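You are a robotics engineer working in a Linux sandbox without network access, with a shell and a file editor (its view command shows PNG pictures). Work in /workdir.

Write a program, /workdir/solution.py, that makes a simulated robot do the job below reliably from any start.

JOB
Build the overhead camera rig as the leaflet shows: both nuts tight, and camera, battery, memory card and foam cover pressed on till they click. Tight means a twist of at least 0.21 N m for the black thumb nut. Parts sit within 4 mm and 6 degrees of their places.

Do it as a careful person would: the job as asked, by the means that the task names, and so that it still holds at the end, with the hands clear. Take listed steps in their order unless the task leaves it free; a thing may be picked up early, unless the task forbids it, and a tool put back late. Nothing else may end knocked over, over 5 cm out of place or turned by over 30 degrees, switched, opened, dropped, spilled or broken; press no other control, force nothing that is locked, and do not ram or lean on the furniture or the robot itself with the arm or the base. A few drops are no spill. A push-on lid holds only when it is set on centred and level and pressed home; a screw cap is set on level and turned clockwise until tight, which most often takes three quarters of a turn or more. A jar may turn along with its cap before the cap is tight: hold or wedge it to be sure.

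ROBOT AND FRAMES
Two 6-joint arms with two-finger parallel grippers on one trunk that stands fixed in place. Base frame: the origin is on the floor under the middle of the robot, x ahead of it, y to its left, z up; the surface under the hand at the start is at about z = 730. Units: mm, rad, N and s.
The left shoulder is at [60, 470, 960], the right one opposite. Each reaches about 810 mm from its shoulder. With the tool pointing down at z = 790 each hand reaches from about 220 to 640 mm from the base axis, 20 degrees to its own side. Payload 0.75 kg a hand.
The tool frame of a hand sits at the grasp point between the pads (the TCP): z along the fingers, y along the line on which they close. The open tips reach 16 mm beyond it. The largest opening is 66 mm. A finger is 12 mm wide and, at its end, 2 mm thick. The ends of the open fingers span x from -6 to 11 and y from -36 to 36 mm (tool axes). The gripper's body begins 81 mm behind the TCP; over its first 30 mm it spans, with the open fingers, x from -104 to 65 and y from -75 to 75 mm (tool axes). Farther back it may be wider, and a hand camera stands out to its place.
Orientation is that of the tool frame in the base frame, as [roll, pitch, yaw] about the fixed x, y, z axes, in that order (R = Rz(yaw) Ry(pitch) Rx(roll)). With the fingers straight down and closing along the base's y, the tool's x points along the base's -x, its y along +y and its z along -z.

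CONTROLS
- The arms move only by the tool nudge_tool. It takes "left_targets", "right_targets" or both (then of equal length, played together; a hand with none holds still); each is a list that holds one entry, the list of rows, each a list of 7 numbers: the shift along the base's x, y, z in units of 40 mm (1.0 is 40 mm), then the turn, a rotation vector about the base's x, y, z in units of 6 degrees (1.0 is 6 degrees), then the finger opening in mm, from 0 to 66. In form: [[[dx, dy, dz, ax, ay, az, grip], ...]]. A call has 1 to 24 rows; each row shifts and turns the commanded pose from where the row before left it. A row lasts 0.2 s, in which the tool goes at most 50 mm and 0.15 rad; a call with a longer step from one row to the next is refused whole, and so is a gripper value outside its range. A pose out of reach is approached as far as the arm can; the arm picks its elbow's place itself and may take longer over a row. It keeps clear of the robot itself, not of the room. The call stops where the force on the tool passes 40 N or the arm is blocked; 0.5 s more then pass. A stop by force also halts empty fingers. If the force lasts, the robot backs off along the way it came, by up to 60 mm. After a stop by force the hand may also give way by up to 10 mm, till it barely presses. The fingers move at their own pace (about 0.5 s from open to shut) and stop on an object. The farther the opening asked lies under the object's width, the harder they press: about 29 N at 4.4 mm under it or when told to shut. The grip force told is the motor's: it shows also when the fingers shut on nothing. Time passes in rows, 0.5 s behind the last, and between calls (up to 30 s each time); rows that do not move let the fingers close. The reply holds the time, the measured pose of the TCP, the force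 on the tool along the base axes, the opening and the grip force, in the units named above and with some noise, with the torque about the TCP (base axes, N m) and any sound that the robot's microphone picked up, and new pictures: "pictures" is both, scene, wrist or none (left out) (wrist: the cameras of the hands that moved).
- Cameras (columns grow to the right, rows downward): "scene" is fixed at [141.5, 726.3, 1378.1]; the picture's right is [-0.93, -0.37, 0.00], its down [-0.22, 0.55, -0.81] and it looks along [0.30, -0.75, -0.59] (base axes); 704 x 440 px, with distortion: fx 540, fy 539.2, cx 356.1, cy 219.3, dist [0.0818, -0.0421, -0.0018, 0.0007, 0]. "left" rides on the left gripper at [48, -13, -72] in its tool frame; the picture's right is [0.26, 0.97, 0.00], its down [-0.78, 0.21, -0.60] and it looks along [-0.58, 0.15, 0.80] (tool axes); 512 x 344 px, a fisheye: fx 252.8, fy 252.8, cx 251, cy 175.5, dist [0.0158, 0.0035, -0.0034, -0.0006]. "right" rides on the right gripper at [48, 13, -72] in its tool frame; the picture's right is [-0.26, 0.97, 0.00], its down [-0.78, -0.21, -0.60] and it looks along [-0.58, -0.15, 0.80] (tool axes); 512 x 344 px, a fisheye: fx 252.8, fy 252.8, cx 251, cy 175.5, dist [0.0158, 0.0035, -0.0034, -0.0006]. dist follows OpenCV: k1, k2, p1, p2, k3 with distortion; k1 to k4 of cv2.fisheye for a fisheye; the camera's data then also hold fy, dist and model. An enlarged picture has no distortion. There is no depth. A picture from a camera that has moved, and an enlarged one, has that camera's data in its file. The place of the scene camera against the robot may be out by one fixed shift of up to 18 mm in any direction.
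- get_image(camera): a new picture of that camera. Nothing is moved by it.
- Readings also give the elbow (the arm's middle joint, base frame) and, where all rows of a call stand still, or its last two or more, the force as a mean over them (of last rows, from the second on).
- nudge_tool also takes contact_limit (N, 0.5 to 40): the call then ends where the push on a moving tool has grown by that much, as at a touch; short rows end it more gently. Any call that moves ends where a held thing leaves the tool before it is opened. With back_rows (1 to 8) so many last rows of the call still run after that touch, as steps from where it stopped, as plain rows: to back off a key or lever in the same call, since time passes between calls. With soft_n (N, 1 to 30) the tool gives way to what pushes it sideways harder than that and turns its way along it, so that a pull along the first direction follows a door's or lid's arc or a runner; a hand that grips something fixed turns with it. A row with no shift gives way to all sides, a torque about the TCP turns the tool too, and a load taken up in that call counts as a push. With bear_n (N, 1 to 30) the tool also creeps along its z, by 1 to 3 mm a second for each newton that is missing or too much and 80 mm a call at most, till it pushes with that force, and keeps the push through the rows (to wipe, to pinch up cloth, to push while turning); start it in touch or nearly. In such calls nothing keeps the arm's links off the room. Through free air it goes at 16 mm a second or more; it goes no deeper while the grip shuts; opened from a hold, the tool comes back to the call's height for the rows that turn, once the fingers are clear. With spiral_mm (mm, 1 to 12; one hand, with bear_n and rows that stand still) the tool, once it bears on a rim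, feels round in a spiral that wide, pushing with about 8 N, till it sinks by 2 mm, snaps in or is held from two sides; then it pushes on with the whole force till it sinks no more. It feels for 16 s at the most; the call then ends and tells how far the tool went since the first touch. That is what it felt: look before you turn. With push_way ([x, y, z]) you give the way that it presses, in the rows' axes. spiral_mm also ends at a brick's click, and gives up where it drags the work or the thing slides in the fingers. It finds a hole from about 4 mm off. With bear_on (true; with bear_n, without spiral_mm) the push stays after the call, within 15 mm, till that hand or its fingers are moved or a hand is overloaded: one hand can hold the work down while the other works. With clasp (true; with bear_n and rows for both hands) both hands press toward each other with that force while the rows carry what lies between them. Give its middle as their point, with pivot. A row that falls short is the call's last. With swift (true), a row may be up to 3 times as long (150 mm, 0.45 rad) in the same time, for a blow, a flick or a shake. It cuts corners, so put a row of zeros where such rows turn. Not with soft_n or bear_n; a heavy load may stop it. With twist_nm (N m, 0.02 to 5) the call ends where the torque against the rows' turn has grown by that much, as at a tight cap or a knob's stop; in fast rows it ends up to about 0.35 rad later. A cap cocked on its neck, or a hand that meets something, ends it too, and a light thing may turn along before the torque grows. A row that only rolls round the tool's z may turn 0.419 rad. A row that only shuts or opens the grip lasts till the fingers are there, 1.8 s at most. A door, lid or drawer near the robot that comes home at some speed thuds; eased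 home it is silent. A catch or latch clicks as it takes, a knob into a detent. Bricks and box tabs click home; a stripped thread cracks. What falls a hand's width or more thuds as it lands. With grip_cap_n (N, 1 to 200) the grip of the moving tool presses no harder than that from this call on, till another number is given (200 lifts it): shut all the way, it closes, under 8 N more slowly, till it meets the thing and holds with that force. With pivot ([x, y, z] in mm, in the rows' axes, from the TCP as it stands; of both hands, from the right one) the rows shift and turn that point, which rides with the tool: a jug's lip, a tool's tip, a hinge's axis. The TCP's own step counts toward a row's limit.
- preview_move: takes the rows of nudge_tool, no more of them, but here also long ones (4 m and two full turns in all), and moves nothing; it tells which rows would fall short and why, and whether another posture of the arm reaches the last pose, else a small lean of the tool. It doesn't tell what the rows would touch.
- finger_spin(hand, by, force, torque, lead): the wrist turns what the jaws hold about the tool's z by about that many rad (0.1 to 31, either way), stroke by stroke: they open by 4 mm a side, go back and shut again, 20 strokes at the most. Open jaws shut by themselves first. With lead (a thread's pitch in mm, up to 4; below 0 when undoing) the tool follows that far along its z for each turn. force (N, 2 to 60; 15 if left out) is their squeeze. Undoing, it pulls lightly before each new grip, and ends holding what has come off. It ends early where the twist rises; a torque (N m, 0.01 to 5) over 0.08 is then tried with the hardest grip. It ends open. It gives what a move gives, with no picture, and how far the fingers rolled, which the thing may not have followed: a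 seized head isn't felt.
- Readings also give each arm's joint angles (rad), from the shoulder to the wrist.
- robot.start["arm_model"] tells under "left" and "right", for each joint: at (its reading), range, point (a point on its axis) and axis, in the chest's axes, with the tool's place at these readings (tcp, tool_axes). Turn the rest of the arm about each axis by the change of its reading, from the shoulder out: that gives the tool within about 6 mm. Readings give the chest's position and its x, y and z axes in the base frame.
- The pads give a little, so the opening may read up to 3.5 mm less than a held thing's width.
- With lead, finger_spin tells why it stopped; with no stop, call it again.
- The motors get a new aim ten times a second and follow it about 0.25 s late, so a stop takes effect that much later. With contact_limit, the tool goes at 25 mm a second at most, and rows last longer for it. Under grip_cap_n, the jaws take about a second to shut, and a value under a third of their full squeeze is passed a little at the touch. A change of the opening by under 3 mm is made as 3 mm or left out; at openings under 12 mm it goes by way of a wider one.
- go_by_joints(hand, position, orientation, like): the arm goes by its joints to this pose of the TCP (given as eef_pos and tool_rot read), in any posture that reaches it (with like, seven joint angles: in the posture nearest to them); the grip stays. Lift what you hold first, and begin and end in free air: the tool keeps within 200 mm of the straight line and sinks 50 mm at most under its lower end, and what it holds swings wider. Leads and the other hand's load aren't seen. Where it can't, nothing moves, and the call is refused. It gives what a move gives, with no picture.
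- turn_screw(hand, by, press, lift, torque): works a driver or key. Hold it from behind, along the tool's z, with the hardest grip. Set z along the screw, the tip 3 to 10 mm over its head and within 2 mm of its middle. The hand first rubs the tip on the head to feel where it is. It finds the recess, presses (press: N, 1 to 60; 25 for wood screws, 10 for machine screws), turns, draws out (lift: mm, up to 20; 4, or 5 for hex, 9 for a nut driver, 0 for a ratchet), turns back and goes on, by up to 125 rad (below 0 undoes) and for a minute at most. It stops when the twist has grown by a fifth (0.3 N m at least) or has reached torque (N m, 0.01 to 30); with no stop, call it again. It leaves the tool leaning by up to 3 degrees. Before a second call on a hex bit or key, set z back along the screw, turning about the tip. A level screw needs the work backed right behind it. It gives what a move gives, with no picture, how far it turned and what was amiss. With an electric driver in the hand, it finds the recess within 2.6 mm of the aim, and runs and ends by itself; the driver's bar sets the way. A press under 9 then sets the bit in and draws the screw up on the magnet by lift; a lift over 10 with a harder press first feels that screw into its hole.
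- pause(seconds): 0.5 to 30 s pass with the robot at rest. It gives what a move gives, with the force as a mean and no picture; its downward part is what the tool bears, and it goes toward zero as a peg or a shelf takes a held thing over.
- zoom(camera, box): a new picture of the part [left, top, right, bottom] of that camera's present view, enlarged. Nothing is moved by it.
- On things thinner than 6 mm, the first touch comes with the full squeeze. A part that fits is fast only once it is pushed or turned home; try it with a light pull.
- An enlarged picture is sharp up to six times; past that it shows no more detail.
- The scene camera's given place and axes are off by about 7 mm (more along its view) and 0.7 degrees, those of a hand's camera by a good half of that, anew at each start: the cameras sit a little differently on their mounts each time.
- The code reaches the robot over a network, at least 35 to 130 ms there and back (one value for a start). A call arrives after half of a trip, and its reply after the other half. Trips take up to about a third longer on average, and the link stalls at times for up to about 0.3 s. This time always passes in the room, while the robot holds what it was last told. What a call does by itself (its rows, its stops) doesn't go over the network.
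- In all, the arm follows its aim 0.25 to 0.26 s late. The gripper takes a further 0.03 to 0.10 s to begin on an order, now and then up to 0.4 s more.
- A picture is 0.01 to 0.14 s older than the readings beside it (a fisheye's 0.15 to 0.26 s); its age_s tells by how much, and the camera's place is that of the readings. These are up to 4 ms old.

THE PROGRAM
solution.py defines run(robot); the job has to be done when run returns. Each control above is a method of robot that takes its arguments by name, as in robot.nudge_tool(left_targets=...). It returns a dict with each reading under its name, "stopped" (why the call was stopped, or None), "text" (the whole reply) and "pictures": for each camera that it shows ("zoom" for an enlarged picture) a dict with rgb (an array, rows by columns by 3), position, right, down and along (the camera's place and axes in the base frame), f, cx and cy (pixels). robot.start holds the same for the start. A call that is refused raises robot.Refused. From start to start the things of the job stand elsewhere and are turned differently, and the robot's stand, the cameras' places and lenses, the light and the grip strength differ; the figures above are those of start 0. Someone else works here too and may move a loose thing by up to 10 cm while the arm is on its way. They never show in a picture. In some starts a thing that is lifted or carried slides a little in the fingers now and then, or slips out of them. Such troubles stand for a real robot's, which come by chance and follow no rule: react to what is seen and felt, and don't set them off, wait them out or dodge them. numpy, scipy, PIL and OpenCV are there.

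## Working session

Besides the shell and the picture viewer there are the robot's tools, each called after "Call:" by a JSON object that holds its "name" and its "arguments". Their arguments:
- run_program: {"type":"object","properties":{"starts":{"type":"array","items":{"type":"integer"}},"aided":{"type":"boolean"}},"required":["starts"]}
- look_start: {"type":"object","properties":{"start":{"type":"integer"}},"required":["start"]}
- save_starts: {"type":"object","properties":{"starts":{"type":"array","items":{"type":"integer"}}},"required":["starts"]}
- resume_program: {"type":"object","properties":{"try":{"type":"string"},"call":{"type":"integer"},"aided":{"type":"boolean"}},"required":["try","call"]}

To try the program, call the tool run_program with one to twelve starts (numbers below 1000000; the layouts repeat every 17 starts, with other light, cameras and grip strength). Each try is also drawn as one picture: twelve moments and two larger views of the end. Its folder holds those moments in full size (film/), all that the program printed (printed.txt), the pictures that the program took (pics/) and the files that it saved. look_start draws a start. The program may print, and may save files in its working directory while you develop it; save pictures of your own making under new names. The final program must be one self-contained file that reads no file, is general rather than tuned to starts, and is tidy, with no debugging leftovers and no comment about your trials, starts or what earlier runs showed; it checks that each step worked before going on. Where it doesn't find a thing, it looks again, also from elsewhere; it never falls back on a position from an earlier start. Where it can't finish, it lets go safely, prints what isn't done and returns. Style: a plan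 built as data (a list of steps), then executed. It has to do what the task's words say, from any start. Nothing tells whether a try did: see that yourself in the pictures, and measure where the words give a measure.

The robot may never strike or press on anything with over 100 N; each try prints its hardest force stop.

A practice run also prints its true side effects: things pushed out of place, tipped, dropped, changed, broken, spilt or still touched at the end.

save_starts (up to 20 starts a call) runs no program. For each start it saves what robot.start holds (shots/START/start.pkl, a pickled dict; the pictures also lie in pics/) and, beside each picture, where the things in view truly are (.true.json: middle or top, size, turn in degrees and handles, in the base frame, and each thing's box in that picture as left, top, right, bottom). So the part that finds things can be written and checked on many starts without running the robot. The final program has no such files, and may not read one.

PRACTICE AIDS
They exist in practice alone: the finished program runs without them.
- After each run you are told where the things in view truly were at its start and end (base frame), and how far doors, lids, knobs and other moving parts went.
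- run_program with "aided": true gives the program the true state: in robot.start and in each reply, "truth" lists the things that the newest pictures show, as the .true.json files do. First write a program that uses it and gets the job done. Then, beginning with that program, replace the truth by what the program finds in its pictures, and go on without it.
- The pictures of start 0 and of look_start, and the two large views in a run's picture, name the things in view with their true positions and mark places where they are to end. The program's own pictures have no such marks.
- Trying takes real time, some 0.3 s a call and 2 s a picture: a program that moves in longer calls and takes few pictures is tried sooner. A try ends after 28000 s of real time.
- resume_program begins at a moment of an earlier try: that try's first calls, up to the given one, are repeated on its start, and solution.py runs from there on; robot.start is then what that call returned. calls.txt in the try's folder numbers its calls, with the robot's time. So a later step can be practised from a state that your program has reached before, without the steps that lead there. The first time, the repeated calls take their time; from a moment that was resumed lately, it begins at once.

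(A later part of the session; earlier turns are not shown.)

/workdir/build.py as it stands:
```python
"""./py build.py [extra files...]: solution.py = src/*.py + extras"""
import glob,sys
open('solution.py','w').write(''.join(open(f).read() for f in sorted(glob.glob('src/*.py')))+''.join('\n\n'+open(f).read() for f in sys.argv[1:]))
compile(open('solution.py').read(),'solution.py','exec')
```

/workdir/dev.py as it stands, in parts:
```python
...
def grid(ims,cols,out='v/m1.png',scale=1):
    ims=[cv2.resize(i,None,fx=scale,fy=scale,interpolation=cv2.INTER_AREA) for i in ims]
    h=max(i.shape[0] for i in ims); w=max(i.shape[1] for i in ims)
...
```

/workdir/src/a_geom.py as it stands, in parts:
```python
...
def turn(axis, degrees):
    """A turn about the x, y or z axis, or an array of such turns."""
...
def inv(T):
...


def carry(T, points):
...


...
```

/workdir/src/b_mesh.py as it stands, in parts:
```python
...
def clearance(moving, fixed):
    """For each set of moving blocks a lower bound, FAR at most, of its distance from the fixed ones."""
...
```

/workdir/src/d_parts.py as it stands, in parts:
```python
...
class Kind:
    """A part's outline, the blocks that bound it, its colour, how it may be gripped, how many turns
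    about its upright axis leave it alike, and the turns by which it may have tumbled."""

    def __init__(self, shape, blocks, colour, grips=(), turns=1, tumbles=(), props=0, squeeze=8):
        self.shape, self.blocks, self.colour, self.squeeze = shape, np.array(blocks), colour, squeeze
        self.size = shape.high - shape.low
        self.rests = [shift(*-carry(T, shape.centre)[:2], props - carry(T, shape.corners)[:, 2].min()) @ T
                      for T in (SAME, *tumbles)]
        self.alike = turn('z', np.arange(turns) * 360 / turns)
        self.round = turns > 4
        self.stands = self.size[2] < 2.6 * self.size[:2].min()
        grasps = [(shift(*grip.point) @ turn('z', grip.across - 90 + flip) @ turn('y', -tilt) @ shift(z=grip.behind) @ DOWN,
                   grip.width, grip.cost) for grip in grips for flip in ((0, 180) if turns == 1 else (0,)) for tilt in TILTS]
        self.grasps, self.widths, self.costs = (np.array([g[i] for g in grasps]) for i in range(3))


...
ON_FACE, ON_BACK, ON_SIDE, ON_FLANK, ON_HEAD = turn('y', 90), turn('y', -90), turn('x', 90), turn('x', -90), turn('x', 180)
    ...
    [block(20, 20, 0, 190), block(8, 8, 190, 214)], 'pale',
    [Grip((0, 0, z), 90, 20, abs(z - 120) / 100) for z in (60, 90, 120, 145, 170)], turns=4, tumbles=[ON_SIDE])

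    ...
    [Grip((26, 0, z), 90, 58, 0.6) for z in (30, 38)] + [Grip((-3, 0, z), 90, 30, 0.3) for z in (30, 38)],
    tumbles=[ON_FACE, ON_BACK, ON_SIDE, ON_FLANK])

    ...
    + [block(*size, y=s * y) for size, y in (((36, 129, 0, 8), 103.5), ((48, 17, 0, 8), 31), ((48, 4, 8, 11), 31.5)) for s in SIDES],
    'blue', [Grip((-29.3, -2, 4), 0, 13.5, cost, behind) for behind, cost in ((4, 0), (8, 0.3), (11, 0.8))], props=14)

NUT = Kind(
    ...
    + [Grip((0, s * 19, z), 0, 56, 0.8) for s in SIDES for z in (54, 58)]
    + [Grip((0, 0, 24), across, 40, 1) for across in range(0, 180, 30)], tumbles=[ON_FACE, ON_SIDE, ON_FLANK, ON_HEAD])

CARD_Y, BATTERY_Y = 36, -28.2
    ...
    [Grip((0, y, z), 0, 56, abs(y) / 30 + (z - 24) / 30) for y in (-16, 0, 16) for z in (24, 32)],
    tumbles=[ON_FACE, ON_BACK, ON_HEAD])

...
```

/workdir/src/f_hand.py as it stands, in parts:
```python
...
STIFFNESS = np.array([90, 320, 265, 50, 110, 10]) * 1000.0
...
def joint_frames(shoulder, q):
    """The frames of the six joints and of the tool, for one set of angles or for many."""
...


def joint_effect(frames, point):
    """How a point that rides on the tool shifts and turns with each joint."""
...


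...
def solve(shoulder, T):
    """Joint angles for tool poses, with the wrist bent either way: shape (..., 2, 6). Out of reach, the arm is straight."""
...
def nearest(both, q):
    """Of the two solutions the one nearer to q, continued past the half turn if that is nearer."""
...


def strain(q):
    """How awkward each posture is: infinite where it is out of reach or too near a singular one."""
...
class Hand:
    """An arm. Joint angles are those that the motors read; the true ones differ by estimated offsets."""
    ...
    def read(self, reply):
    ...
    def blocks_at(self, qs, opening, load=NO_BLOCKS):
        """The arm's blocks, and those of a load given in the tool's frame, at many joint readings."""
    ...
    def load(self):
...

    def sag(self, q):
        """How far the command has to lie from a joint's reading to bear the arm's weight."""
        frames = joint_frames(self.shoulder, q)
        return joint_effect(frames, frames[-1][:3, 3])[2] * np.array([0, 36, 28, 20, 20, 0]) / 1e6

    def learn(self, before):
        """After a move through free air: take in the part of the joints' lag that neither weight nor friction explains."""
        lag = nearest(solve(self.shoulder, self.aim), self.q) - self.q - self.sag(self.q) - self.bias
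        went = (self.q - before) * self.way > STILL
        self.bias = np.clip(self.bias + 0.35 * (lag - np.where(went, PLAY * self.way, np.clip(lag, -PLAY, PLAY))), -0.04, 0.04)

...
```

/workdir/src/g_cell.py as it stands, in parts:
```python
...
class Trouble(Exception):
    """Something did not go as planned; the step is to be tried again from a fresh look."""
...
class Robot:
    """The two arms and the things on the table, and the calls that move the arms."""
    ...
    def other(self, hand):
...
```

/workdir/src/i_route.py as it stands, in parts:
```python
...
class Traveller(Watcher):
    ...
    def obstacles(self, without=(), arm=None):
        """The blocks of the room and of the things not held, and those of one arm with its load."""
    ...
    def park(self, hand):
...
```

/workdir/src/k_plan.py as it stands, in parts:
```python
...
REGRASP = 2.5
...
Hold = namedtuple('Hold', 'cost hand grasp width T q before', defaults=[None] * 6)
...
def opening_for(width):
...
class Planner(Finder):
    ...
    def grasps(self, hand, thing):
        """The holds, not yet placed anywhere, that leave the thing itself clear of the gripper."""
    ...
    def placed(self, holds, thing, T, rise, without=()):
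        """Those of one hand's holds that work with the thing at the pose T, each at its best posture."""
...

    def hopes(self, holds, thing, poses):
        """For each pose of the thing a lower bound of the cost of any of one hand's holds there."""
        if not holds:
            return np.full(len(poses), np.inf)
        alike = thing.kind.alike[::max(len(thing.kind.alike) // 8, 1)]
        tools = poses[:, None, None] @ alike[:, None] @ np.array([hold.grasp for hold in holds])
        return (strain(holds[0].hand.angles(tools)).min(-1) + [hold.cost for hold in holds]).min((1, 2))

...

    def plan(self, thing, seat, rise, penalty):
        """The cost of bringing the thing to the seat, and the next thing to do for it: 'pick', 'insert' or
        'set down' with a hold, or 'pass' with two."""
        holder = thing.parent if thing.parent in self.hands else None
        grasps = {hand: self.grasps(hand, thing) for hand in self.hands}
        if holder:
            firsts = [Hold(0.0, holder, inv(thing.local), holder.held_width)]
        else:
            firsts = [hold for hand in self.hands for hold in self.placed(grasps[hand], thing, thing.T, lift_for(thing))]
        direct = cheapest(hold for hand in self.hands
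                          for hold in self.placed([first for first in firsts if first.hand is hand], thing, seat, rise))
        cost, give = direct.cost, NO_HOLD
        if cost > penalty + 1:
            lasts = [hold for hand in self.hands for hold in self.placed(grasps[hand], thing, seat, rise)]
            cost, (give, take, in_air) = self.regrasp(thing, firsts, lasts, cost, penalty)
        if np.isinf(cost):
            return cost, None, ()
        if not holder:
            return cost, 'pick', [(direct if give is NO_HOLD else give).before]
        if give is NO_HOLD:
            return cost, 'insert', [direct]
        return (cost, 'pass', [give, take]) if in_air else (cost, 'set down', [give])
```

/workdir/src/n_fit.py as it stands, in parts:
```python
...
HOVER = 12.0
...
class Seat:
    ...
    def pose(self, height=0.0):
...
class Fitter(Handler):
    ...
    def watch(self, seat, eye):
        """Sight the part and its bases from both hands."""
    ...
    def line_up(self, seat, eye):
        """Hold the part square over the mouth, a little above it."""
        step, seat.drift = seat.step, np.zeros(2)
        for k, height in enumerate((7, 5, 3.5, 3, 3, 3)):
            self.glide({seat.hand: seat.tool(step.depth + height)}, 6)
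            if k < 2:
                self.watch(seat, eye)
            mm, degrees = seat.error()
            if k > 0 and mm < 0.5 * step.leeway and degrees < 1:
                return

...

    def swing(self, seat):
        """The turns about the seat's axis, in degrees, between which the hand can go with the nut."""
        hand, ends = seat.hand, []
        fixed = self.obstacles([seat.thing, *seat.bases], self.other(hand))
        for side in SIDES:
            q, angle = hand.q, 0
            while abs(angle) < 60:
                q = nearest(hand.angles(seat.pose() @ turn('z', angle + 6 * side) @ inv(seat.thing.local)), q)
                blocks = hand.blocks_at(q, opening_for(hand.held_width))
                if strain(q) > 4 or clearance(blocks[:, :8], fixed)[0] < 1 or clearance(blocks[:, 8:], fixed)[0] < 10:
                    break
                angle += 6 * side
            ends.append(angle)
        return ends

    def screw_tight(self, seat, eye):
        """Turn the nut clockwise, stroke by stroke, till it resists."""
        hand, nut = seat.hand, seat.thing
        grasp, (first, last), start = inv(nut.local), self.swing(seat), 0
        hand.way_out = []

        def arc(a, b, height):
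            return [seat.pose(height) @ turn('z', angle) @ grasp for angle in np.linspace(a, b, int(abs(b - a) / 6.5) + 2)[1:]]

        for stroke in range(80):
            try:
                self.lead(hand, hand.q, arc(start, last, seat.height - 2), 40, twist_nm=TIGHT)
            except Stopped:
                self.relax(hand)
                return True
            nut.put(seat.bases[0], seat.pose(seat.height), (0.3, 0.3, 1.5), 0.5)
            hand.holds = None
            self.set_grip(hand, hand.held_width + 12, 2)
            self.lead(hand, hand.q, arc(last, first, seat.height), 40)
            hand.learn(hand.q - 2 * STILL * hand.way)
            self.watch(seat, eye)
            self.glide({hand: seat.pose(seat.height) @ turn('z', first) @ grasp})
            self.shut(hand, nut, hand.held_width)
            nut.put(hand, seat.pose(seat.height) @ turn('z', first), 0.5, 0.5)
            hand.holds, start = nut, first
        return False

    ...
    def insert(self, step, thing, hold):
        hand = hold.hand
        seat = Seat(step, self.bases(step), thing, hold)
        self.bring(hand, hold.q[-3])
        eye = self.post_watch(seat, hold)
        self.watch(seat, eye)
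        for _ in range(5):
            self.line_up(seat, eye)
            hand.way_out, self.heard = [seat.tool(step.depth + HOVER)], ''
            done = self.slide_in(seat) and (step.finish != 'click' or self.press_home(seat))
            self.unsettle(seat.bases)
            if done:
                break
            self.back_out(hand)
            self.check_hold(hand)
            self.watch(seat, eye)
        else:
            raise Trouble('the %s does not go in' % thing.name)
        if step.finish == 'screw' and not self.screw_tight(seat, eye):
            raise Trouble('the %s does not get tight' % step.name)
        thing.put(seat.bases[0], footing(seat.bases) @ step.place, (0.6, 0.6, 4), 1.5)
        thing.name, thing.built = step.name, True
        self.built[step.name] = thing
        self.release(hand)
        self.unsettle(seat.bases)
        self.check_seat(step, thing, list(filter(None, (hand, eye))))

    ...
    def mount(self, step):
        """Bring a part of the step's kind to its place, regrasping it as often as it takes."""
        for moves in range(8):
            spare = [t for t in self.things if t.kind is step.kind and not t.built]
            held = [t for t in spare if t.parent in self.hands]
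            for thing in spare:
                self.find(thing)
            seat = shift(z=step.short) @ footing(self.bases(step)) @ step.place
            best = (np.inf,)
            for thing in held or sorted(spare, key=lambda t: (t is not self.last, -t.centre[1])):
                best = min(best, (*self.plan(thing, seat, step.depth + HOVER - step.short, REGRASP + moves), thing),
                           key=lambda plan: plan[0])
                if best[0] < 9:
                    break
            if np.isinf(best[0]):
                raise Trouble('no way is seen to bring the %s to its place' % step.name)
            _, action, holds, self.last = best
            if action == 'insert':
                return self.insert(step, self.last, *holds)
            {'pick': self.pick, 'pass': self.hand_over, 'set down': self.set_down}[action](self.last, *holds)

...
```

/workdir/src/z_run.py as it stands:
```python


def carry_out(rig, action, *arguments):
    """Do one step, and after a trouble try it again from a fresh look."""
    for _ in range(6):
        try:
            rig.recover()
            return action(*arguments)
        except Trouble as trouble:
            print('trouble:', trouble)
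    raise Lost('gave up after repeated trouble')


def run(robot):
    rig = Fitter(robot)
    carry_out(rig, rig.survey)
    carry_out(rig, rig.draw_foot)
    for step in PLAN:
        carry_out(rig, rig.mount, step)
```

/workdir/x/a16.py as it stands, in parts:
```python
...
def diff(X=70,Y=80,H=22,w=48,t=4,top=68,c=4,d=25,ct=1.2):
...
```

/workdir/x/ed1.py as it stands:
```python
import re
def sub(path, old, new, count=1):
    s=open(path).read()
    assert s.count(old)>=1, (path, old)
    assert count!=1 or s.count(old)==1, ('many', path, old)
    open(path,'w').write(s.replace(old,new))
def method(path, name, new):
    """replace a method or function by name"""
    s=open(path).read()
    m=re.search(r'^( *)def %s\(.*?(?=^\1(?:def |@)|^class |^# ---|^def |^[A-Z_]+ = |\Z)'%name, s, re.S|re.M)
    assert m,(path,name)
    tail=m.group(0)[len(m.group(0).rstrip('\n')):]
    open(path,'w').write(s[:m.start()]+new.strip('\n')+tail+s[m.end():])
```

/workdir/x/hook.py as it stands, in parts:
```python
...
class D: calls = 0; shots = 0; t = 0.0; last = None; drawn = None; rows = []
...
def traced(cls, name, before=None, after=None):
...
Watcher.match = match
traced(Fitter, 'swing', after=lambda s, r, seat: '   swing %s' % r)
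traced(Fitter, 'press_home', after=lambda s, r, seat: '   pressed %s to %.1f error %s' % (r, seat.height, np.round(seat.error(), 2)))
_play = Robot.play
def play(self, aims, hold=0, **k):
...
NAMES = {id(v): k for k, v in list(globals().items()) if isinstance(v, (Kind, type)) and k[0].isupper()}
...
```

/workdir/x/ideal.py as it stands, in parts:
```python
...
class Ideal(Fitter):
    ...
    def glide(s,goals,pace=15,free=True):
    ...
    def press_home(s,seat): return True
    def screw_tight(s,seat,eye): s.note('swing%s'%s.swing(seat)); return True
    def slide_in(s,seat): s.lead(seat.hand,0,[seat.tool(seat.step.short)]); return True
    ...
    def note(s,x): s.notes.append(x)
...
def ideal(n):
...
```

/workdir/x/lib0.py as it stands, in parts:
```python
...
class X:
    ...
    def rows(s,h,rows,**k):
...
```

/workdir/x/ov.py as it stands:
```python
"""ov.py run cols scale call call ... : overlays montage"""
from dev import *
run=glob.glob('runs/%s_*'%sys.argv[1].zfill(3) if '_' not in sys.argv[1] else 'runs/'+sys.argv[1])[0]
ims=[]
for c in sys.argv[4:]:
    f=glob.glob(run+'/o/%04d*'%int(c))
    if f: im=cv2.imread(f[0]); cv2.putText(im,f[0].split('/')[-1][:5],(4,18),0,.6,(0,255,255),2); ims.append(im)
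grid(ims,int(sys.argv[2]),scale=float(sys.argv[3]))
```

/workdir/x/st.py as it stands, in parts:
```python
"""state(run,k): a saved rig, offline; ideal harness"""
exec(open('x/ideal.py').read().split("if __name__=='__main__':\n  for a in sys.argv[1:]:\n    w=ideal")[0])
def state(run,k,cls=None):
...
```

```bash
cd /workdir && cat runs/031_start3/log.txt | cut -c1-200
```

```text
 498.1 #433 STEP 10 bridge cpu 1
 498.1 #433   pick bridge at [365.7 -70.  755.9]: right tilt -15 at [-29.3  -4.1  11.7] w13 cost 1.4
 504.0 #435     look r bridge 0.85 (2.2,0.4)
 504.9 #436     glide r err [-0.5 -0.1 -0.6 -0.   0.2  0.2] F [-1.9 -1.9  0.3]
 504.9 #437     look r bridge 0.80 (1.7,0.1)
 506.2 #438     glide r err [-0.6  0.1  0.3  0.  -0.   0.1] F [-2.1 -2.5  1.2]
 507.8 #439     shut 12.2 (w 13) force 21.9
 509.2 #440     glide r err [-1.7 -1.9 -5.4 -0.5  0.5 -0.3] F [ 0.4  1.8 -5.6]
 509.2 #441     hold r open 12.2 0.79 0.79 moved [-0.2  0.5 -0.1] [-0.4 -0.1 -0.9]
 509.2 #441   insert right tilt -15 at [-29.7  -3.7  11. ] w13 cost 0.5
 517.3 #444     hold r open 12.2 0.78 0.78 moved [ 0.  -0.3  0.1] [-0.  -0.1  0.1]
 520.4 #446     look r bridge 0.75 (0.1,0.2); left light panel 0.57 (1.9,0.2)
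 520.4 #447     look r bridge 0.81 (0.1,0.2)
 520.4 #448     look l bridge 0.81 (1.2,0.1); left post 0.82 (0.2,0.1); right post 0.78 (0.2,0.3); left light panel 0.57 (0.5,0.1); left diffuser 0.80 (0.1,0.0)
 520.4 #449     look l bridge 0.79 (0.2,0.2); right post 0.86 (0.1,0.1); !right light panel 0.45 (0.7,0.2); right diffuser 0.50 (0.9,0.1)
 520.4 #449    watch h 11.0 error [3.7  0.57]
 521.8 #450     glide r err [-0.5 -1.  -7.2 -0.6  0.6 -0.4] F [ 1.3  1.3 -1.3]
 521.8 #451     look r bridge 0.75 (0.0,0.0); !left light panel 0.39 (1.3,0.3)
 521.8 #452     look r bridge 0.77 (0.0,0.1)
 521.8 #453     look l bridge 0.79 (0.2,0.0); left post 0.85 (0.0,0.1); left light panel 0.62 (0.1,0.1); left diffuser 0.75 (0.2,0.0)
 521.8 #454     look l bridge 0.75 (0.2,0.0); !right light panel 0.45 (0.6,0.2); right diffuser 0.50 (0.3,0.1)
 521.8 #454    watch h -2.3 error [2.97 1.01]
 523.3 #455     glide r err [ 0.4  0.4 -1.6 -0.2 -0.   0.1] F [-0.5  0.5 -4.8]
 523.3 #456     look r bridge 0.74 (0.0,0.0); left light panel 0.53 (1.4,0.2)
 523.3 #457     look r bridge 0.79 (0.0,0.0)
 523.3 #458     look l bridge 0.81 (0.3,0.1); left post 0.84 (0.0,0.1); right post 0.89 (0.1,0.2); left light panel 0.60 (0.0,0.0); left diffuser 0.76 (0.0,0.0)
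 523.3 #459     look l bridge 0.79 (0.1,0.0); right post 0.90 (0.0,0.1); !right light panel 0.44 (0.5,0.2); right diffuser 0.54 (0.1,0.1)
 523.3 #459    watch h 4.0 error [1.49 0.32]
 523.3 #459    slide from 28.0 error [1.49 0.32]
 523.3 #459    lowest -3.0
 524.7 #460     lead1 z 978.7 err [-0.9  0.1 -7.4 -0.5  0.4  0.1] F [ 2.   1.7 -2.3] M [0.04 0.12 0.01]
 525.5 #461     lead1 z 975.2 err [-1.   0.1 -3.8 -0.6  0.4  0.1] F [ 3.4  1.8 -2.6] M [0.01 0.08 0.  ]
 526.2 #462     lead1 z 971.7 err [-0.6  0.4 -0.  -0.5  0.3 -0. ] F [ 3.8  3.7 -3.3] M [-0.04  0.16  0.05]
 527.0 #463     lead1 z 968.2 err [ 0.1  0.7 -2.5 -0.4  0.2 -0.2] F [ 5.2  4.2 -2.5] M [-0.02  0.16 -0.01]
 528.2 #464     lead1 z 951.2 err [ 1.1  1.   3.1  0.3 -0.5  0.1] F [3.9 3.4 3.9] M [-0.12 -0.02  0.02]
 528.2 #464    slid True to 0.4 error [2.   0.59]
 531.0 #466     glide r err [ 0.1  1.9  3.   0.2 -0.2  0.2] F [ 0.7 -0.3 -1.3]
 531.0 #468    seat worth {0: 0.78, 5: 0.68, 10: 0.65, 15: 0.15, 21: 0.31, 28: 0.31} bridge 0.74 (1.8,0.1); left post 0.82 (0.8,0.4)
 531.0 #468   placed: off [-0.8  0.1  1.  -0.1 -0.4  0.1]
 531.0 #468 END 11
```

```bash
cd /workdir && cat > x/ed2.py <<'EOF'
exec(open('x/ed1.py').read())
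sub('x/hook.py',"_play = Robot.play","""_learn = Hand.learn
def learn(self, before):
    lag = nearest(solve(self.shoulder, self.aim), self.q) - self.q
    t = self.holds
    D.rows.append((D.calls, 'lag', self.side, dict(kind=t and NAMES[id(t.kind)], q=self.q, before=before, lag=lag, way=self.way, bias=self.bias, force=self.force, point=None if t is None else t.centre)))
    _learn(self, before)
Hand.learn = learn
_play = Robot.play""")
EOF
./py x/ed2.py; awk '/STEP/{print} /shut|glide|insert|hand_over|set_down/{print}' runs/029_start3/log.txt | sed -n 1,400p | grep -E "STEP|shut|glide" | awk '{$1="";print}' | sed -E 's/ err \[ ?([-0-9.]+) +([-0-9.]+) +([-0-9.]+).*F \[ ?([-0-9.]+) +([-0-9.]+) +([-0-9.]+) *\]/ \3:\6/; s/ #[0-9]+//; s/glide //; s/ \(w.*//' | tr '\n' ' ' | sed 's/STEP/\nSTEP/g' | cut -c1-600
```

```text
 
STEP 0 survey cpu 1  
STEP 1 foot cpu 13  
STEP 2 left post cpu 13  l 1.9:2.2  l 0.5:0.7  shut 19.2  l -2.3:-4.3  l -0.8:-0.6  l 0.2:-0.6  l -0.8:-0.3  l -1.1:0.9  l -2.3:-4.4  l 2.8:-0.1  l 0.5:0.9  l 1.4:-0.4  l -0.5:-1.7  
STEP 3 right post cpu 15  l -0.8:1.  l -0.4:0.5  shut 19.4  l -8.4:-3.  r 3.1:2.  r 1.7:1.6  r 0.8:0.7  shut 19.2  l 1.3:-1.2  r -1.2:0.8  r -1.3:0.7  r -1.1:-1.1  r 0.1:-1.2  r -1.9:-3.2  r -0.8:0.8  r -0.8:0.1  r -0.:0.7  r -0.2:-3.8  r 1.3:-0.1  r 0.3:0.4  r -0.1:-2.3  
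STEP 4 left sleeve cpu 20  l 0.6:1.6  l 0.7:0.7  shut 28.9  l -4.8:-2.9  l 1.:0.2  l 2.2:5.7  l 0.9:-0.9  l -0.8:0.9  l -0.9:0.  l 0.:-0.8  shut 28.9  l -1.5:-2.1  l 0.7:-1.  l 2.7:1.  l -0.8:-0.3  l 0.:-1.3  
STEP 5 right sleeve cpu 23  r 1.:0.6  r 0.3:1.  shut 29.3  r -2.9:-2.9  r -0.3:0.8  r 2.9:11.3  r -0.4:-1.9  r 1.2:1.7  r -0.4:2.1  shut 29.1  r 2.7:-2.8  r -0.4:-1.  r -1.6:1.9  r -1.3:-1.9  
STEP 6 left light panel cpu 25  l 0.:2.3  l 0.2:0.8  shut 29.3  l -3.7:-2.8  l -2.9:-0.6  l -2.4:-0.4  l 0.9:-0.6  
STEP 7 right light panel cpu 26  l 1.3:1.2  l 1.4:1.5  l 0.9:1.1  l 1.:1.7  shut 57.2  l -2.8:-4.1  l 1.:-0.3  l 2.1:6.1  l -0.1:-1.4  r 3.:1.9  r 2.:0.5  r 1.6:0.  r 1.3:1.5  shut 29.3  r -9.8:-3.1  r -0.:-1.8  r 0.7:0.  r -1.2:-1.4  
STEP 8 left diffuser cpu 28  l -1.6:1.4  l -0.3:1.2  shut 2.9  l 4.2:-1.9  l 1.6:0.9  l 0.4:1.  l 0.4:0.6  l -3.7:-2.  
STEP 9 right diffuser cpu 29  l -0.9:0.3  l 0.2:0.1  shut 2.9  l -3.4:-1.9  r 0.5:2.  r 1.9:0.5  r 0.1:0.5  shut 2.9  l -2.2:-1.5  r -1.4:0.6  r -0.8:-0.3  r -0.6:1.5  r -1.9:-0.9  
STEP 10 bridge cpu 32  r 0.1:1.6  r 0.1:1.7  shut 35.5  r -4.5:-5.6 
```

```bash
cd /workdir && cat > x/ed2.py <<'EOF'
exec(open('x/ed1.py').read())
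sub('src/d_parts.py','''    """A part's outline, the blocks that bound it, its colour, how it may be gripped, how many turns
    about its upright axis leave it alike, and the turns by which it may have tumbled."""

    def __init__(self, shape, blocks, colour, grips=(), turns=1, tumbles=(), props=0, squeeze=8):
        self.shape, self.blocks, self.colour, self.squeeze = shape, np.array(blocks), colour, squeeze
''','''    """A part's outline, the blocks that bound it, its colour, how it may be gripped, how many turns
    about its upright axis leave it alike, the turns by which it may have tumbled, and its weight in N."""

    def __init__(self, shape, blocks, colour, grips=(), turns=1, tumbles=(), weight=0.2, props=0, squeeze=8):
        self.shape, self.blocks, self.colour, self.weight, self.squeeze = shape, np.array(blocks), colour, weight, squeeze
''')
sub('src/d_parts.py',"145, 170)], turns=4, tumbles=[ON_SIDE])","145, 170)], turns=4, tumbles=[ON_SIDE], weight=1.3)")
sub('src/d_parts.py',"    tumbles=[ON_FACE, ON_BACK, ON_SIDE, ON_FLANK])","    tumbles=[ON_FACE, ON_BACK, ON_SIDE, ON_FLANK], weight=1.1)")
sub('src/d_parts.py',"(11, 0.8))], props=14)","(11, 0.8))],\n    weight=3.2, props=14)")
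sub('src/d_parts.py',"tumbles=[ON_FACE, ON_SIDE, ON_FLANK, ON_HEAD])","\n    tumbles=[ON_FACE, ON_SIDE, ON_FLANK, ON_HEAD], weight=1.2)")
sub('src/d_parts.py',", \n    tumbles=[ON_FACE, ON_SIDE, ON_FLANK",",\n    tumbles=[ON_FACE, ON_SIDE, ON_FLANK")
sub('src/d_parts.py',"    tumbles=[ON_FACE, ON_BACK, ON_HEAD])","    tumbles=[ON_FACE, ON_BACK, ON_HEAD], weight=1.8)")
method('src/f_hand.py','sag','''
    def sag(self, q):
        """How far the command has to lie from a joint's reading to bear the weight of the arm and of its load."""
        frames = joint_frames(self.shoulder, q)
        sag = joint_effect(frames, frames[-1][:3, 3])[2] * np.array([0, 36, 28, 20, 20, 0]) / 1e6
        if self.holds is not None:
            kind = self.holds.kind
            sag += kind.weight * joint_effect(frames, carry(frames[-1] @ self.holds.local, kind.shape.centre))[2] / STIFFNESS
        return sag
''')
sub('src/k_plan.py','''    def hopes(self''','''    def swing(self, hold, q, without):
        """The turns about its upright axis, in degrees, between which the hand can go with the thing, from the posture q."""
        hand, angles = hold.hand, np.arange(-90, 91, 6)
        qs = hand.angles(hold.T @ turn('z', angles) @ hold.grasp)[:, int(q[4] < 0)]
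        blocks, fixed = hand.blocks_at(qs, opening_for(hold.width)), self.obstacles(without)
        free = (strain(qs) < 4) & (clearance(blocks[:, :8], fixed) > 1) & (clearance(blocks[:, 8:], fixed) > 10)
        free[1:] &= np.abs(np.diff(qs, axis=0)).max(1) < 0.3
        return (max(angles[~free & (angles > 0)].min(initial=96) - 6, 0), min(angles[~free & (angles < 0)].max(initial=-96) + 6, 0))

    def seated(self, holds, thing, seat, rise, screwed):
        """The holds that work at the seat; for what is screwed on, the shorter their strokes the more they cost."""
        holds = self.placed(holds, thing, seat, rise)
        if screwed:
            holds = [hold._replace(cost=hold.cost + (90 / (np.ptp(self.swing(hold, hold.q[0], [thing])) + 1)) ** 2) for hold in holds]
        return holds

    def hopes(self''')
sub('src/k_plan.py',"def plan(self, thing, seat, rise, penalty):","def plan(self, thing, seat, rise, screwed, penalty):")
sub('src/k_plan.py',"self.placed([first for first in firsts if first.hand is hand], thing, seat, rise))","self.seated([first for first in firsts if first.hand is hand], thing, seat, rise, screwed))")
sub('src/k_plan.py',"for hold in self.placed(grasps[hand], thing, seat, rise)]","for hold in self.seated(grasps[hand], thing, seat, rise, screwed)]")
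sub('src/n_fit.py',"step.depth + HOVER - step.short, REGRASP + moves), thing),","step.depth + HOVER - step.short, step.finish == 'screw', REGRASP + moves), thing),")
s=open('src/n_fit.py').read()
a=s.index('    def swing(self, seat)'); b=s.index('    def screw_tight')
open('src/n_fit.py','w').write(s[:a]+s[b:])
sub('src/n_fit.py',"        grasp, (first, last), start = inv(nut.local), self.swing(seat), 0\n","""        grasp, start = inv(nut.local), 0
        first, last = self.swing(Hold(0, hand, grasp, hand.held_width, seat.pose()), hand.q, [nut])
""")
sub('x/hook.py',"traced(Fitter, 'swing', after=lambda s, r, seat: '   swing %s' % r)\n","")
sub('x/ideal.py',"s.note('swing%s'%s.swing(seat))","s.note('swing%d/%d'%s.swing(Hold(0,seat.hand,inv(seat.thing.local),30,seat.pose()),seat.hand.q,[seat.thing]))")
EOF
./py x/ed2.py && ./py build.py && (./py x/ideal.py 0 1 3 4 > v/a.txt & ./py x/ideal.py 6 13 15 16 > v/b.txt; wait); cat v/a.txt v/b.txt | sed -E 's/ rows.*\| rd:[^|]*\|//' | cut -c1-150
```

```text
0 cpu 16s b:r-23 c0.5 | ln:r-37 _ l-30 c1.8 swing48/-30 | rn:r8 c0.8 swing90/-90 | l:r-60 c0.4 | c:r45 c0.3 | mc:r68 c0.7 | b:r-52 c0.4 | m:r30 c0.1 |
1 cpu 14s b:r-23 c0.2 | ln:r53 c4.9 swing18/-30 | rn:r0 c0.9 swing90/-90 | l:r-37 c2.3 | c:r-30 c0.4 | mc:r-52 c0.5 | b:r-52 c0.3 | m:r30 c0.1 | fc:r-
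3 cpu 11s b:r-23 c0.3 | ln:l45 c1.3 swing90/-18 | rn:r-37 c1.3 swing42/-54 | l:r-52 c0.5 | c:r-37 c0.3 | mc:r60 c0.8 | b:r68 c0.7 | m:r23 c0.1 | fc:r-
4 cpu 20s b:r-30 c0.6 | ln:r-37 _ l-37 c1.9 swing42/-30 | rn:r-37 c1.5 swing48/-36 | l:r-45 c0.9 | c:r45 c0.6 | mc:r68 c0.8 | b:r68 c0.7 | m:r30 c0.1 
6 cpu 16s b:r-23 c0.3 | ln:r-37 _ l-37 c1.7 swing48/-30 | rn:r-37 c1.3 swing48/-48 | l:r-37 c2.4 | c:r-30 c0.6 | mc:r-52 c0.5 | b:r-52 c0.3 | m:r23 c0
13 cpu 19s b:r-23 c0.3 | ln:r-37 _ l-45 c2.6 swing36/-24 | rn:r-15 c1.0 swing90/-42 | l:r-45 c0.7 | c:r-37 c0.3 | mc:r68 c0.7 | b:r68 c0.7 | m:r23 c0.
15 cpu 18s b:r-23 c0.4 | ln:r-37 _ l45 c1.9 swing90/0 | rn:r-37 c1.3 swing48/-48 | l:r-52 c0.5 | c:r-37 c0.4 | mc:r68 c0.7 | b:r68 c0.7 | m:r30 c0.1 |
16 cpu 14s b:r-30 c0.5 | ln:r-45 _ l-45 c1.9 swing48/-24 | rn:r-37 c1.5 swing48/-36 | l:r-60 c0.7 | c:r0 _ r45 c0.5 | mc:r68 c0.7 | b:r68 c0.7 | m:r30
```

```bash
cd /workdir && cat > x/ed2.py <<'EOF'
exec(open('x/ed1.py').read())
sub('src/n_fit.py',"def screw_tight(self, seat, eye):","def screw_tight(self, seat):")
sub('src/n_fit.py',"""            self.watch(seat, eye)
            self.glide({hand: seat.pose(seat.height) @ turn('z', first)""","""            self.watch(seat, None)
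            self.glide({hand: seat.pose(seat.height) @ turn('z', first)""")
sub('src/n_fit.py',"""        if step.finish == 'screw' and not self.screw_tight(seat, eye):
            raise Trouble('the %s does not get tight' % step.name)
""","""        if step.finish == 'screw':
            eye = self.park(self.other(hand))
            if not self.screw_tight(seat):
                raise Trouble('the %s does not get tight' % step.name)
""")
sub('src/n_fit.py',"for stroke in range(80):","for stroke in range(8):")
sub('x/ideal.py',"screw_tight(s,seat,eye)","screw_tight(s,seat)")
sub('src/z_run.py',"for _ in range(6):","for _ in range(1):")
EOF
./py x/ed2.py; echo '{"until": 12, "resume": "runs/031_start3/state/11.pkl"}' > opt.json && ./py build.py x/hook.py
```

```text
(no output)
```

Call:
{"name": "resume_program", "arguments": {"try": "031_start3", "call": 468}}

```text
start 3: the program ran to its end; ended at 642 s after 74 calls; force stops 0; side effects: og nut0 is still touched; picture: runs/032_start3/film.png
truly, at the start (base frame, mm): rig foot middle [518.0, -70.0, 769.0], turned -90.0 degrees; rig post middle [588.0, 260.0, 854.0], turned -90.0 degrees; spacer sleeve middle [284.0, -42.0, 760.0], turned 157.0 degrees; light panel middle [482.0, 164.0, 767.0], turned 142.0 degrees; diffuser middle [363.0, 281.0, 778.0], turned -90.0 degrees; rig post middle [588.0, 180.0, 854.0], turned -90.0 degrees; spacer sleeve middle [290.0, -98.0, 760.0], turned 158.0 degrees; light panel middle [487.0, 282.0, 767.0], turned -76.0 degrees; diffuser middle [363.0, 231.0, 778.0], turned -90.0 degrees; camera bridge middle [368.0, -70.0, 769.0], turned -90.0 degrees; camera lens middle [482.0, -305.0, 773.0], turned -90.0 degrees; microphone middle [588.0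, -310.0, 784.0], turned -90.0 degrees; black thumb nut middle [297.0, -174.0, 750.0], turned 136.0 degrees; black thumb nut middle [296.0, -320.0, 750.0], turned 163.0 degrees; film camera middle [480.0, -451.0, 763.0], turned 111.0 degrees; camera battery middle [588.0, -410.0, 771.0], turned -90.0 degrees
truly, at the end (base frame, mm): rig foot middle [518.0, -70.0, 769.0], turned -90.0 degrees; rig post middle [518.0, 81.0, 859.0], turned -90.0 degrees; spacer sleeve middle [518.0, 80.0, 815.0], turned 180.0 degrees; light panel middle [518.0, -204.0, 858.0], turned 90.0 degrees; rig post middle [518.0, -220.0, 859.0], turned -180.0 degrees; spacer sleeve middle [518.0, -220.0, 815.0], turned -90.0 degrees; light panel middle [518.0, 65.0, 858.0], turned -91.0 degrees; diffuser middle [517.0, -178.0, 869.0], turned -90.0 degrees; camera bridge middle [518.0, -68.0, 955.0], turned -90.0 degrees; camera lens middle [482.0, -305.0, 773.0], turned -90.0 degrees; microphone middle [588.0, -310.0, 784.0], turned -90.0 degrees; black thumb nut middle [519.0, 82.0, 964.0], turned 66.0 degrees; black thumb nut middle [296.0, -320.0, 750.0], turned 163.0 degrees; film camera middle [480.0, -451.0, 763.0], turned 111.0 degrees; camera battery middle [588.0, -410.0, 771.0], turned -90.0 degrees; memory card middle [588.0, -360.0, 767.0], turned -90.0 degrees
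trouble: the left nut does not get tight
Traceback (most recent call last):
  File "solution.py", line 2230, in run
    carry_out(rig, *([rig.survey], [rig.draw_foot])[k] if k < 0 else (rig.mount, PLAN[k]))
    ~~~~~~~~~^^^^^^^^^^^^^^^^^^^^^^^^^^^^^^^^^^^^^^^^^^^^^^^^^^^^^^^^^^^^^^^^^^^^^^^^^^^^^
  File "solution.py", line 2086, in carry_out
    raise Lost('gave up after repeated trouble')
<run_path>.Lost: gave up after repeated trouble
```

```bash
cd /workdir && cat runs/032_start3/log.txt | cut -c1-200
```

```text
 531.0 #468 STEP 11 left nut cpu 1
 531.0 #468   pick nut at [ 293.6 -173.   741.8]: left tilt -45 at [ 0.  0. 20.] w30 cost 1.6
 536.3 #470     look l nut 0.77 (1.1,0.1)
 537.4 #471     glide l err [-0.5  0.8  0.7  0.2 -0.2  0.3] F [-1.2  3.1  0.5]
 537.4 #472     look l nut 0.79 (0.6,0.1)
 539.0 #473     glide l err [-0.1  1.   0.6  0.  -0.2  0.2] F [-1.7  3.8  2.1]
 540.7 #474     shut 27.9 (w 30) force 32.5
 542.1 #475     glide l err [-1.   0.3 -7.   0.2  0.4  0. ] F [ 2.2 -4.8 -3.6]
 542.1 #476     hold l open 27.9 0.83 0.83 moved [-0.1  0.4 -0.1] [ 0.2  0.2 -1.6]
 542.1 #476   insert left tilt -45 at [ 0.2  0.5 19. ] w30 cost 2.8
 546.1 #478     hold l open 27.9 0.84 0.84 moved [ 0.  -0.1  0. ] [-0.  -0.1 -0.7]
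 554.8 #481     look l nut 0.84 (0.0,0.1)
 554.8 #482     look r nut 0.69 (2.8,0.6); left light panel 0.88 (2.2,0.8); left diffuser 0.70 (0.2,0.2)
 554.8 #482    watch h 13.3 error [4.9  0.56]
 556.1 #483     glide l err [-0.3 -1.9 -1.4  0.1  0.3 -0.3] F [ 4.3 -3.  -0.4]
 556.1 #484     look l nut 0.82 (0.1,0.1)
 556.1 #485     look r nut 0.72 (0.2,0.2); left diffuser 0.65 (0.1,0.0)
 556.1 #485    watch h 5.9 error [1.64 0.42]
 557.1 #486     glide l err [ 0.1 -0.2 -1.3  0.2  0.3  0. ] F [ 4.4 -3.4 -0.1]
 557.1 #487     look l nut 0.83 (0.1,0.1)
 557.1 #488     look r nut 0.73 (0.2,0.1); left diffuser 0.69 (0.1,0.0)
 557.1 #488    watch h 3.7 error [0.96 0.44]
 557.1 #488    slide from 19.7 error [0.96 0.44]
 557.1 #488    lowest -3.0
 558.3 #489     lead1 z 986.0 err [-0.6 -0.5 -0.2  0.  -0.  -0.1] F [ 3.6 -2.2 -0.6] M [ 0.04  0.06 -0.06]
 559.1 #490     lead1 z 982.5 err [-0.8 -0.2  0.5 -0.2 -0.3 -0.3] F [ 0.8 -1.   0.8] M [ 0.06  0.05 -0.08]
 559.8 #491     lead1 z 979.0 err [ 0.2  0.6  1.9 -0.1 -0.4  0. ] F [ 0.3 -0.6  1.4] M [ 0.02  0.09 -0.07]
 560.6 #492     lead1 z 975.5 err [-0.5  0.1  2.3 -0.1 -0.2  0.2] F [1.  1.  2.1] M [ 0.13  0.14 -0.05]
 560.6 #492    slid True to 7.9 error [0.42 0.2 ]
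 568.6 #495     lead5 z 975.7 err [ 0.  -0.4  3.  -0.4 -0.4  0.5] F [-5.1  2.4 -0.2] M [-0.04 -0.08  0.12]
 572.9 #497     lead10 z 978.7 err [-0.1  0.4  1.  -0.2 -0.1  0.1] F [ 2.9 -2.4 -0.4] M [ 0.02  0.08 -0.02]
 572.9 #498     look l nut 0.82 (3.9,0.8)
 572.9 #498    watch h -6.0 error [0.05 0.12]
 573.9 #499     glide l err [-0.3  1.5  0.7  0.2 -0.1 -0.1] F [-1.4  1.1 -1. ]
 575.5 #500     shut 27.9 (w 30) force 32.4
 578.1 #501     lead10 z 977.9 err [ 0.  -0.6  3.5 -0.6 -0.7  0.1] F [-4.8  2.2  0.6] M [-0.04 -0.16  0.1 ]
 582.3 #503     lead10 z 980.4 err [-2.  -2.  -0.2  0.   0.3 -0. ] F [ 3.8 -2.9 -0.1] M [ 0.05  0.04 -0.01]
 582.3 #504     look l nut 0.86 (0.9,0.1)
 582.3 #504    watch h -5.0 error [0.07 0.07]
 583.2 #505     glide l err [ 0.4  0.4 -1.2  0.  -0.1  0.1] F [ 3.6 -2.8 -0.8]
 584.8 #506     shut 27.9 (w 30) force 31.7
 587.6 #507     lead10 z 978.8 err [ 0.7 -1.   1.1 -0.6 -0.5 -0.3] F [-5.7  3.3 -0.6] M [ 0.   -0.15  0.08]
 592.2 #509     lead10 z 980.9 err [-0.3 -0.8 -0.3 -0.1  0.3 -0.2] F [ 3.5 -2.8  0.5] M [ 0.04  0.08 -0.01]
 592.2 #510     look l nut 0.88 (1.2,0.2)
 592.2 #510    watch h -5.3 error [0.17 0.19]
 593.1 #511     glide l err [-0.2 -0.2 -0.6  0.3  0.  -0.3] F [ 4.2 -3.1 -0.3]
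 594.9 #512     shut 27.9 (w 30) force 32.1
 597.5 #513     lead10 z 978.5 err [ 0.6 -0.9  1.5 -0.1 -0.9  0.4] F [-4.8  2.2  0.3] M [-0.09 -0.19  0.07]
 601.2 #515     lead10 z 980.3 err [ 0.1 -1.  -0.4 -0.1 -0.  -0.1] F [ 3.  -1.9 -0.9] M [ 0.03  0.09 -0.06]
 601.2 #516     look l nut 0.88 (0.6,0.1)
 601.2 #516    watch h -5.5 error [0.11 0.04]
 602.2 #517     glide l err [-0.   0.5 -0.8  0.3  0.1 -0. ] F [ 0.8 -0.1 -1.7]
 603.8 #518     shut 27.9 (w 30) force 32.1
 606.4 #519     lead10 z 978.3 err [ 0.2 -1.   2.1 -0.5 -0.4  0.3] F [-5.5  1.9 -0.2] M [-0.02 -0.18  0.06]
 610.6 #521     lead10 z 980.5 err [-0.7 -1.3 -0.1 -0.4  0.1  0.3] F [ 3.8 -3.4 -0.9] M [ 0.04  0.05 -0.01]
 610.6 #522     look l nut 0.87 (1.0,0.2)
 610.6 #522    watch h -5.0 error [0.14 0.09]
 611.5 #523     glide l err [ 0.1  0.6 -0.8  0.1 -0.2  0.3] F [-2.4  0.6 -1.6]
 613.1 #524     shut 27.4 (w 30) force 32.6
 615.8 #525     lead10 z 978.9 err [ 0.1 -1.1  2.6 -0.7 -0.8 -0.3] F [-5.4  2.  -0.6] M [-0.02 -0.1   0.1 ]
 620.4 #527     lead10 z 981.0 err [-0.2 -0.4 -0.4 -0.1 -0.  -0.2] F [ 2.7 -3.4  0.3] M [ 0.06  0.08 -0.02]
 620.4 #528     look l nut 0.87 (1.6,0.2)
 620.4 #528    watch h -5.3 error [0.29 0.24]
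 621.4 #529     glide l err [ 1.   0.9  0.1  0.2 -0.2 -0.2] F [ 2.6 -1.2 -0.2]
 623.0 #530     shut 27.6 (w 30) force 32.8
 625.9 #531     lead10 z 978.6 err [ 1.2 -0.3  2.  -0.6 -1.  -0.6] F [-4.9  2.  -1.2] M [-0.08 -0.26  0.08]
 629.7 #533     lead10 z 980.3 err [-0.1 -0.4  0.1 -0.1  0.2 -0. ] F [ 4.1 -2.  -0.1] M [ 0.04  0.05 -0.03]
 629.7 #534     look l nut 0.85 (1.0,0.1)
 629.7 #534    watch h -5.5 error [0.21 0.08]
 630.6 #535     glide l err [ 0.6  0.9  0.1  0.2 -0.1  0. ] F [ 3.3 -2.7  0.1]
 632.2 #536     shut 27.6 (w 30) force 32.2
 634.8 #537     lead10 z 978.4 err [-0.4 -0.8  2.5 -0.5 -0.7 -0.2] F [-3.1  1.   0.7] M [-0.09 -0.17  0.06]
 639.0 #539     lead10 z 980.5 err [ 0.  -1.1 -0.5 -0.2  0.2 -0.1] F [ 3.1 -1.7  0.1] M [ 0.02  0.12 -0.01]
 639.0 #540     look l nut 0.88 (1.0,0.1)
 639.0 #540    watch h -5.8 error [0.11 0.15]
 639.9 #541     glide l err [-0.  -0.1  0.5  0.   0.  -0.1] F [ 4.3 -2.8 -0.6]
 641.5 #542     shut 27.6 (w 30) force 32.9
 641.5 #542 PRINT trouble: the left nut does not get tight
 641.5 #542 Traceback (most recent call last):
  File "solution.py", line 2230, in run
    carry_out(rig, *([rig.survey], [rig.draw_foot])[k] if k < 0 else (rig.mount, PLAN[k]))
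    ~~~~~~~~~^^^^^^^^^^^^^^^^^^^^^^^^^^^^^^^^^^^^^^^^^^^^^^^^^^^^^^^^^^^^^^^^^^^^^^^^^^^^^
  File "solution.py", line 2086, in carry_out
    raise Lost('gave up after repeated trouble')
<run_path>.Lost: gave up after repeated trouble
```

```bash
cd /workdir && ./py x/ov.py 32 3 0.8 487 488 498 510 528 540
```

```text
(no output)
```

View /workdir/v/m1.png

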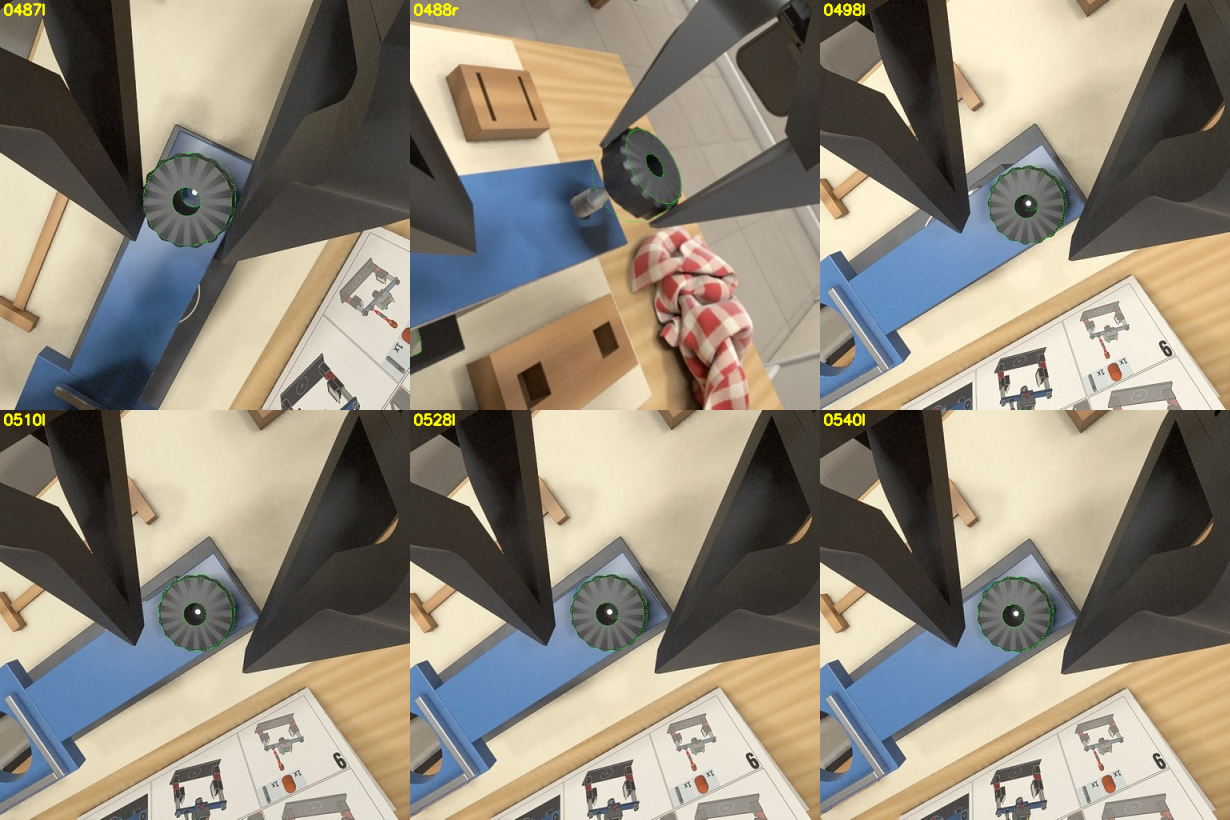

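```bash
cd /workdir && cat x/crop.py; ls runs/032_start3/pics | head -20; cat > x/p1.py <<'EOF'
from dev import *
ims=[]
for c,(x,y) in ((488,(307,215)),(498,(261,254)),(540,(245,255))):
    im=cv2.imread(glob.glob('runs/032_start3/o/%04d*'%c)[0]); ims.append(cv2.resize(im[y-75:y+75,x-75:x+75],None,fx=3,fy=3,interpolation=cv2.INTER_CUBIC))
grid(ims,3,scale=1)
EOF
./py x/p1.py
```

```text
"""crop.py run  call:thingname:x,y,z:halfmm ... : crops round a point of a thing, with the model drawn"""
from x.items import *
run=int(sys.argv[1]); ims=[]
K={'post':POST,'foot':FOOT,'sleeve':SLEEVE,'panel':PANEL,'diffuser':DIFFUSER,'bridge':BRIDGE,'nut':NUT,'lens':LENS,'camera':CAMERA,'card':CARD,'battery':BATTERY,'micro':MIC,'foam':FOAM}
for a in sys.argv[2:]:
    c,name,p,h=a.split(':'); c=int(c); p=np.array(p.split(','),float); V=views(run)
    key=[k for k in V[c] if k.endswith(name)][0]; nxt=V[c][key]
    pic=picture(run,c); P=carry(nxt,p); u,v=pic.project(P); r=float(h)*pic.f/P[2]; s=400/(2*r)
    kind=[v_ for k_,v_ in K.items() if k_ in key][-1] if 'post' not in key else POST
    M=np.array([[s,0,200-s*u],[0,s,200-s*v]]); im=cv2.warpAffine((255*(pic.rgb[...,::-1]/255.)**.8).astype(np.uint8),M,(400,400),flags=cv2.INTER_CUBIC)
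    k=pic.outline(kind.shape,nxt,3000)
    for x,y in pic.project(carry(nxt,kind.shape.points[k]))*s+M[:,2]: cv2.circle(im,(int(x),int(y)),1,(0,255,0),-1)
    im=flip(im); cv2.putText(im,str(c),(4,18),0,.6,(0,255,255),2); ims.append(im)
grid(ims,min(len(ims),4))
514_zoom.json
514_zoom.png
516_zoom.json
516_zoom.png
518_zoom.json
518_zoom.png
522_zoom.json
522_zoom.png
524_zoom.json
524_zoom.png
528_zoom.json
528_zoom.png
529_zoom.json
529_zoom.png
531_zoom.json
531_zoom.png
532_zoom.json
532_zoom.png
534_zoom.json
534_zoom.png
```

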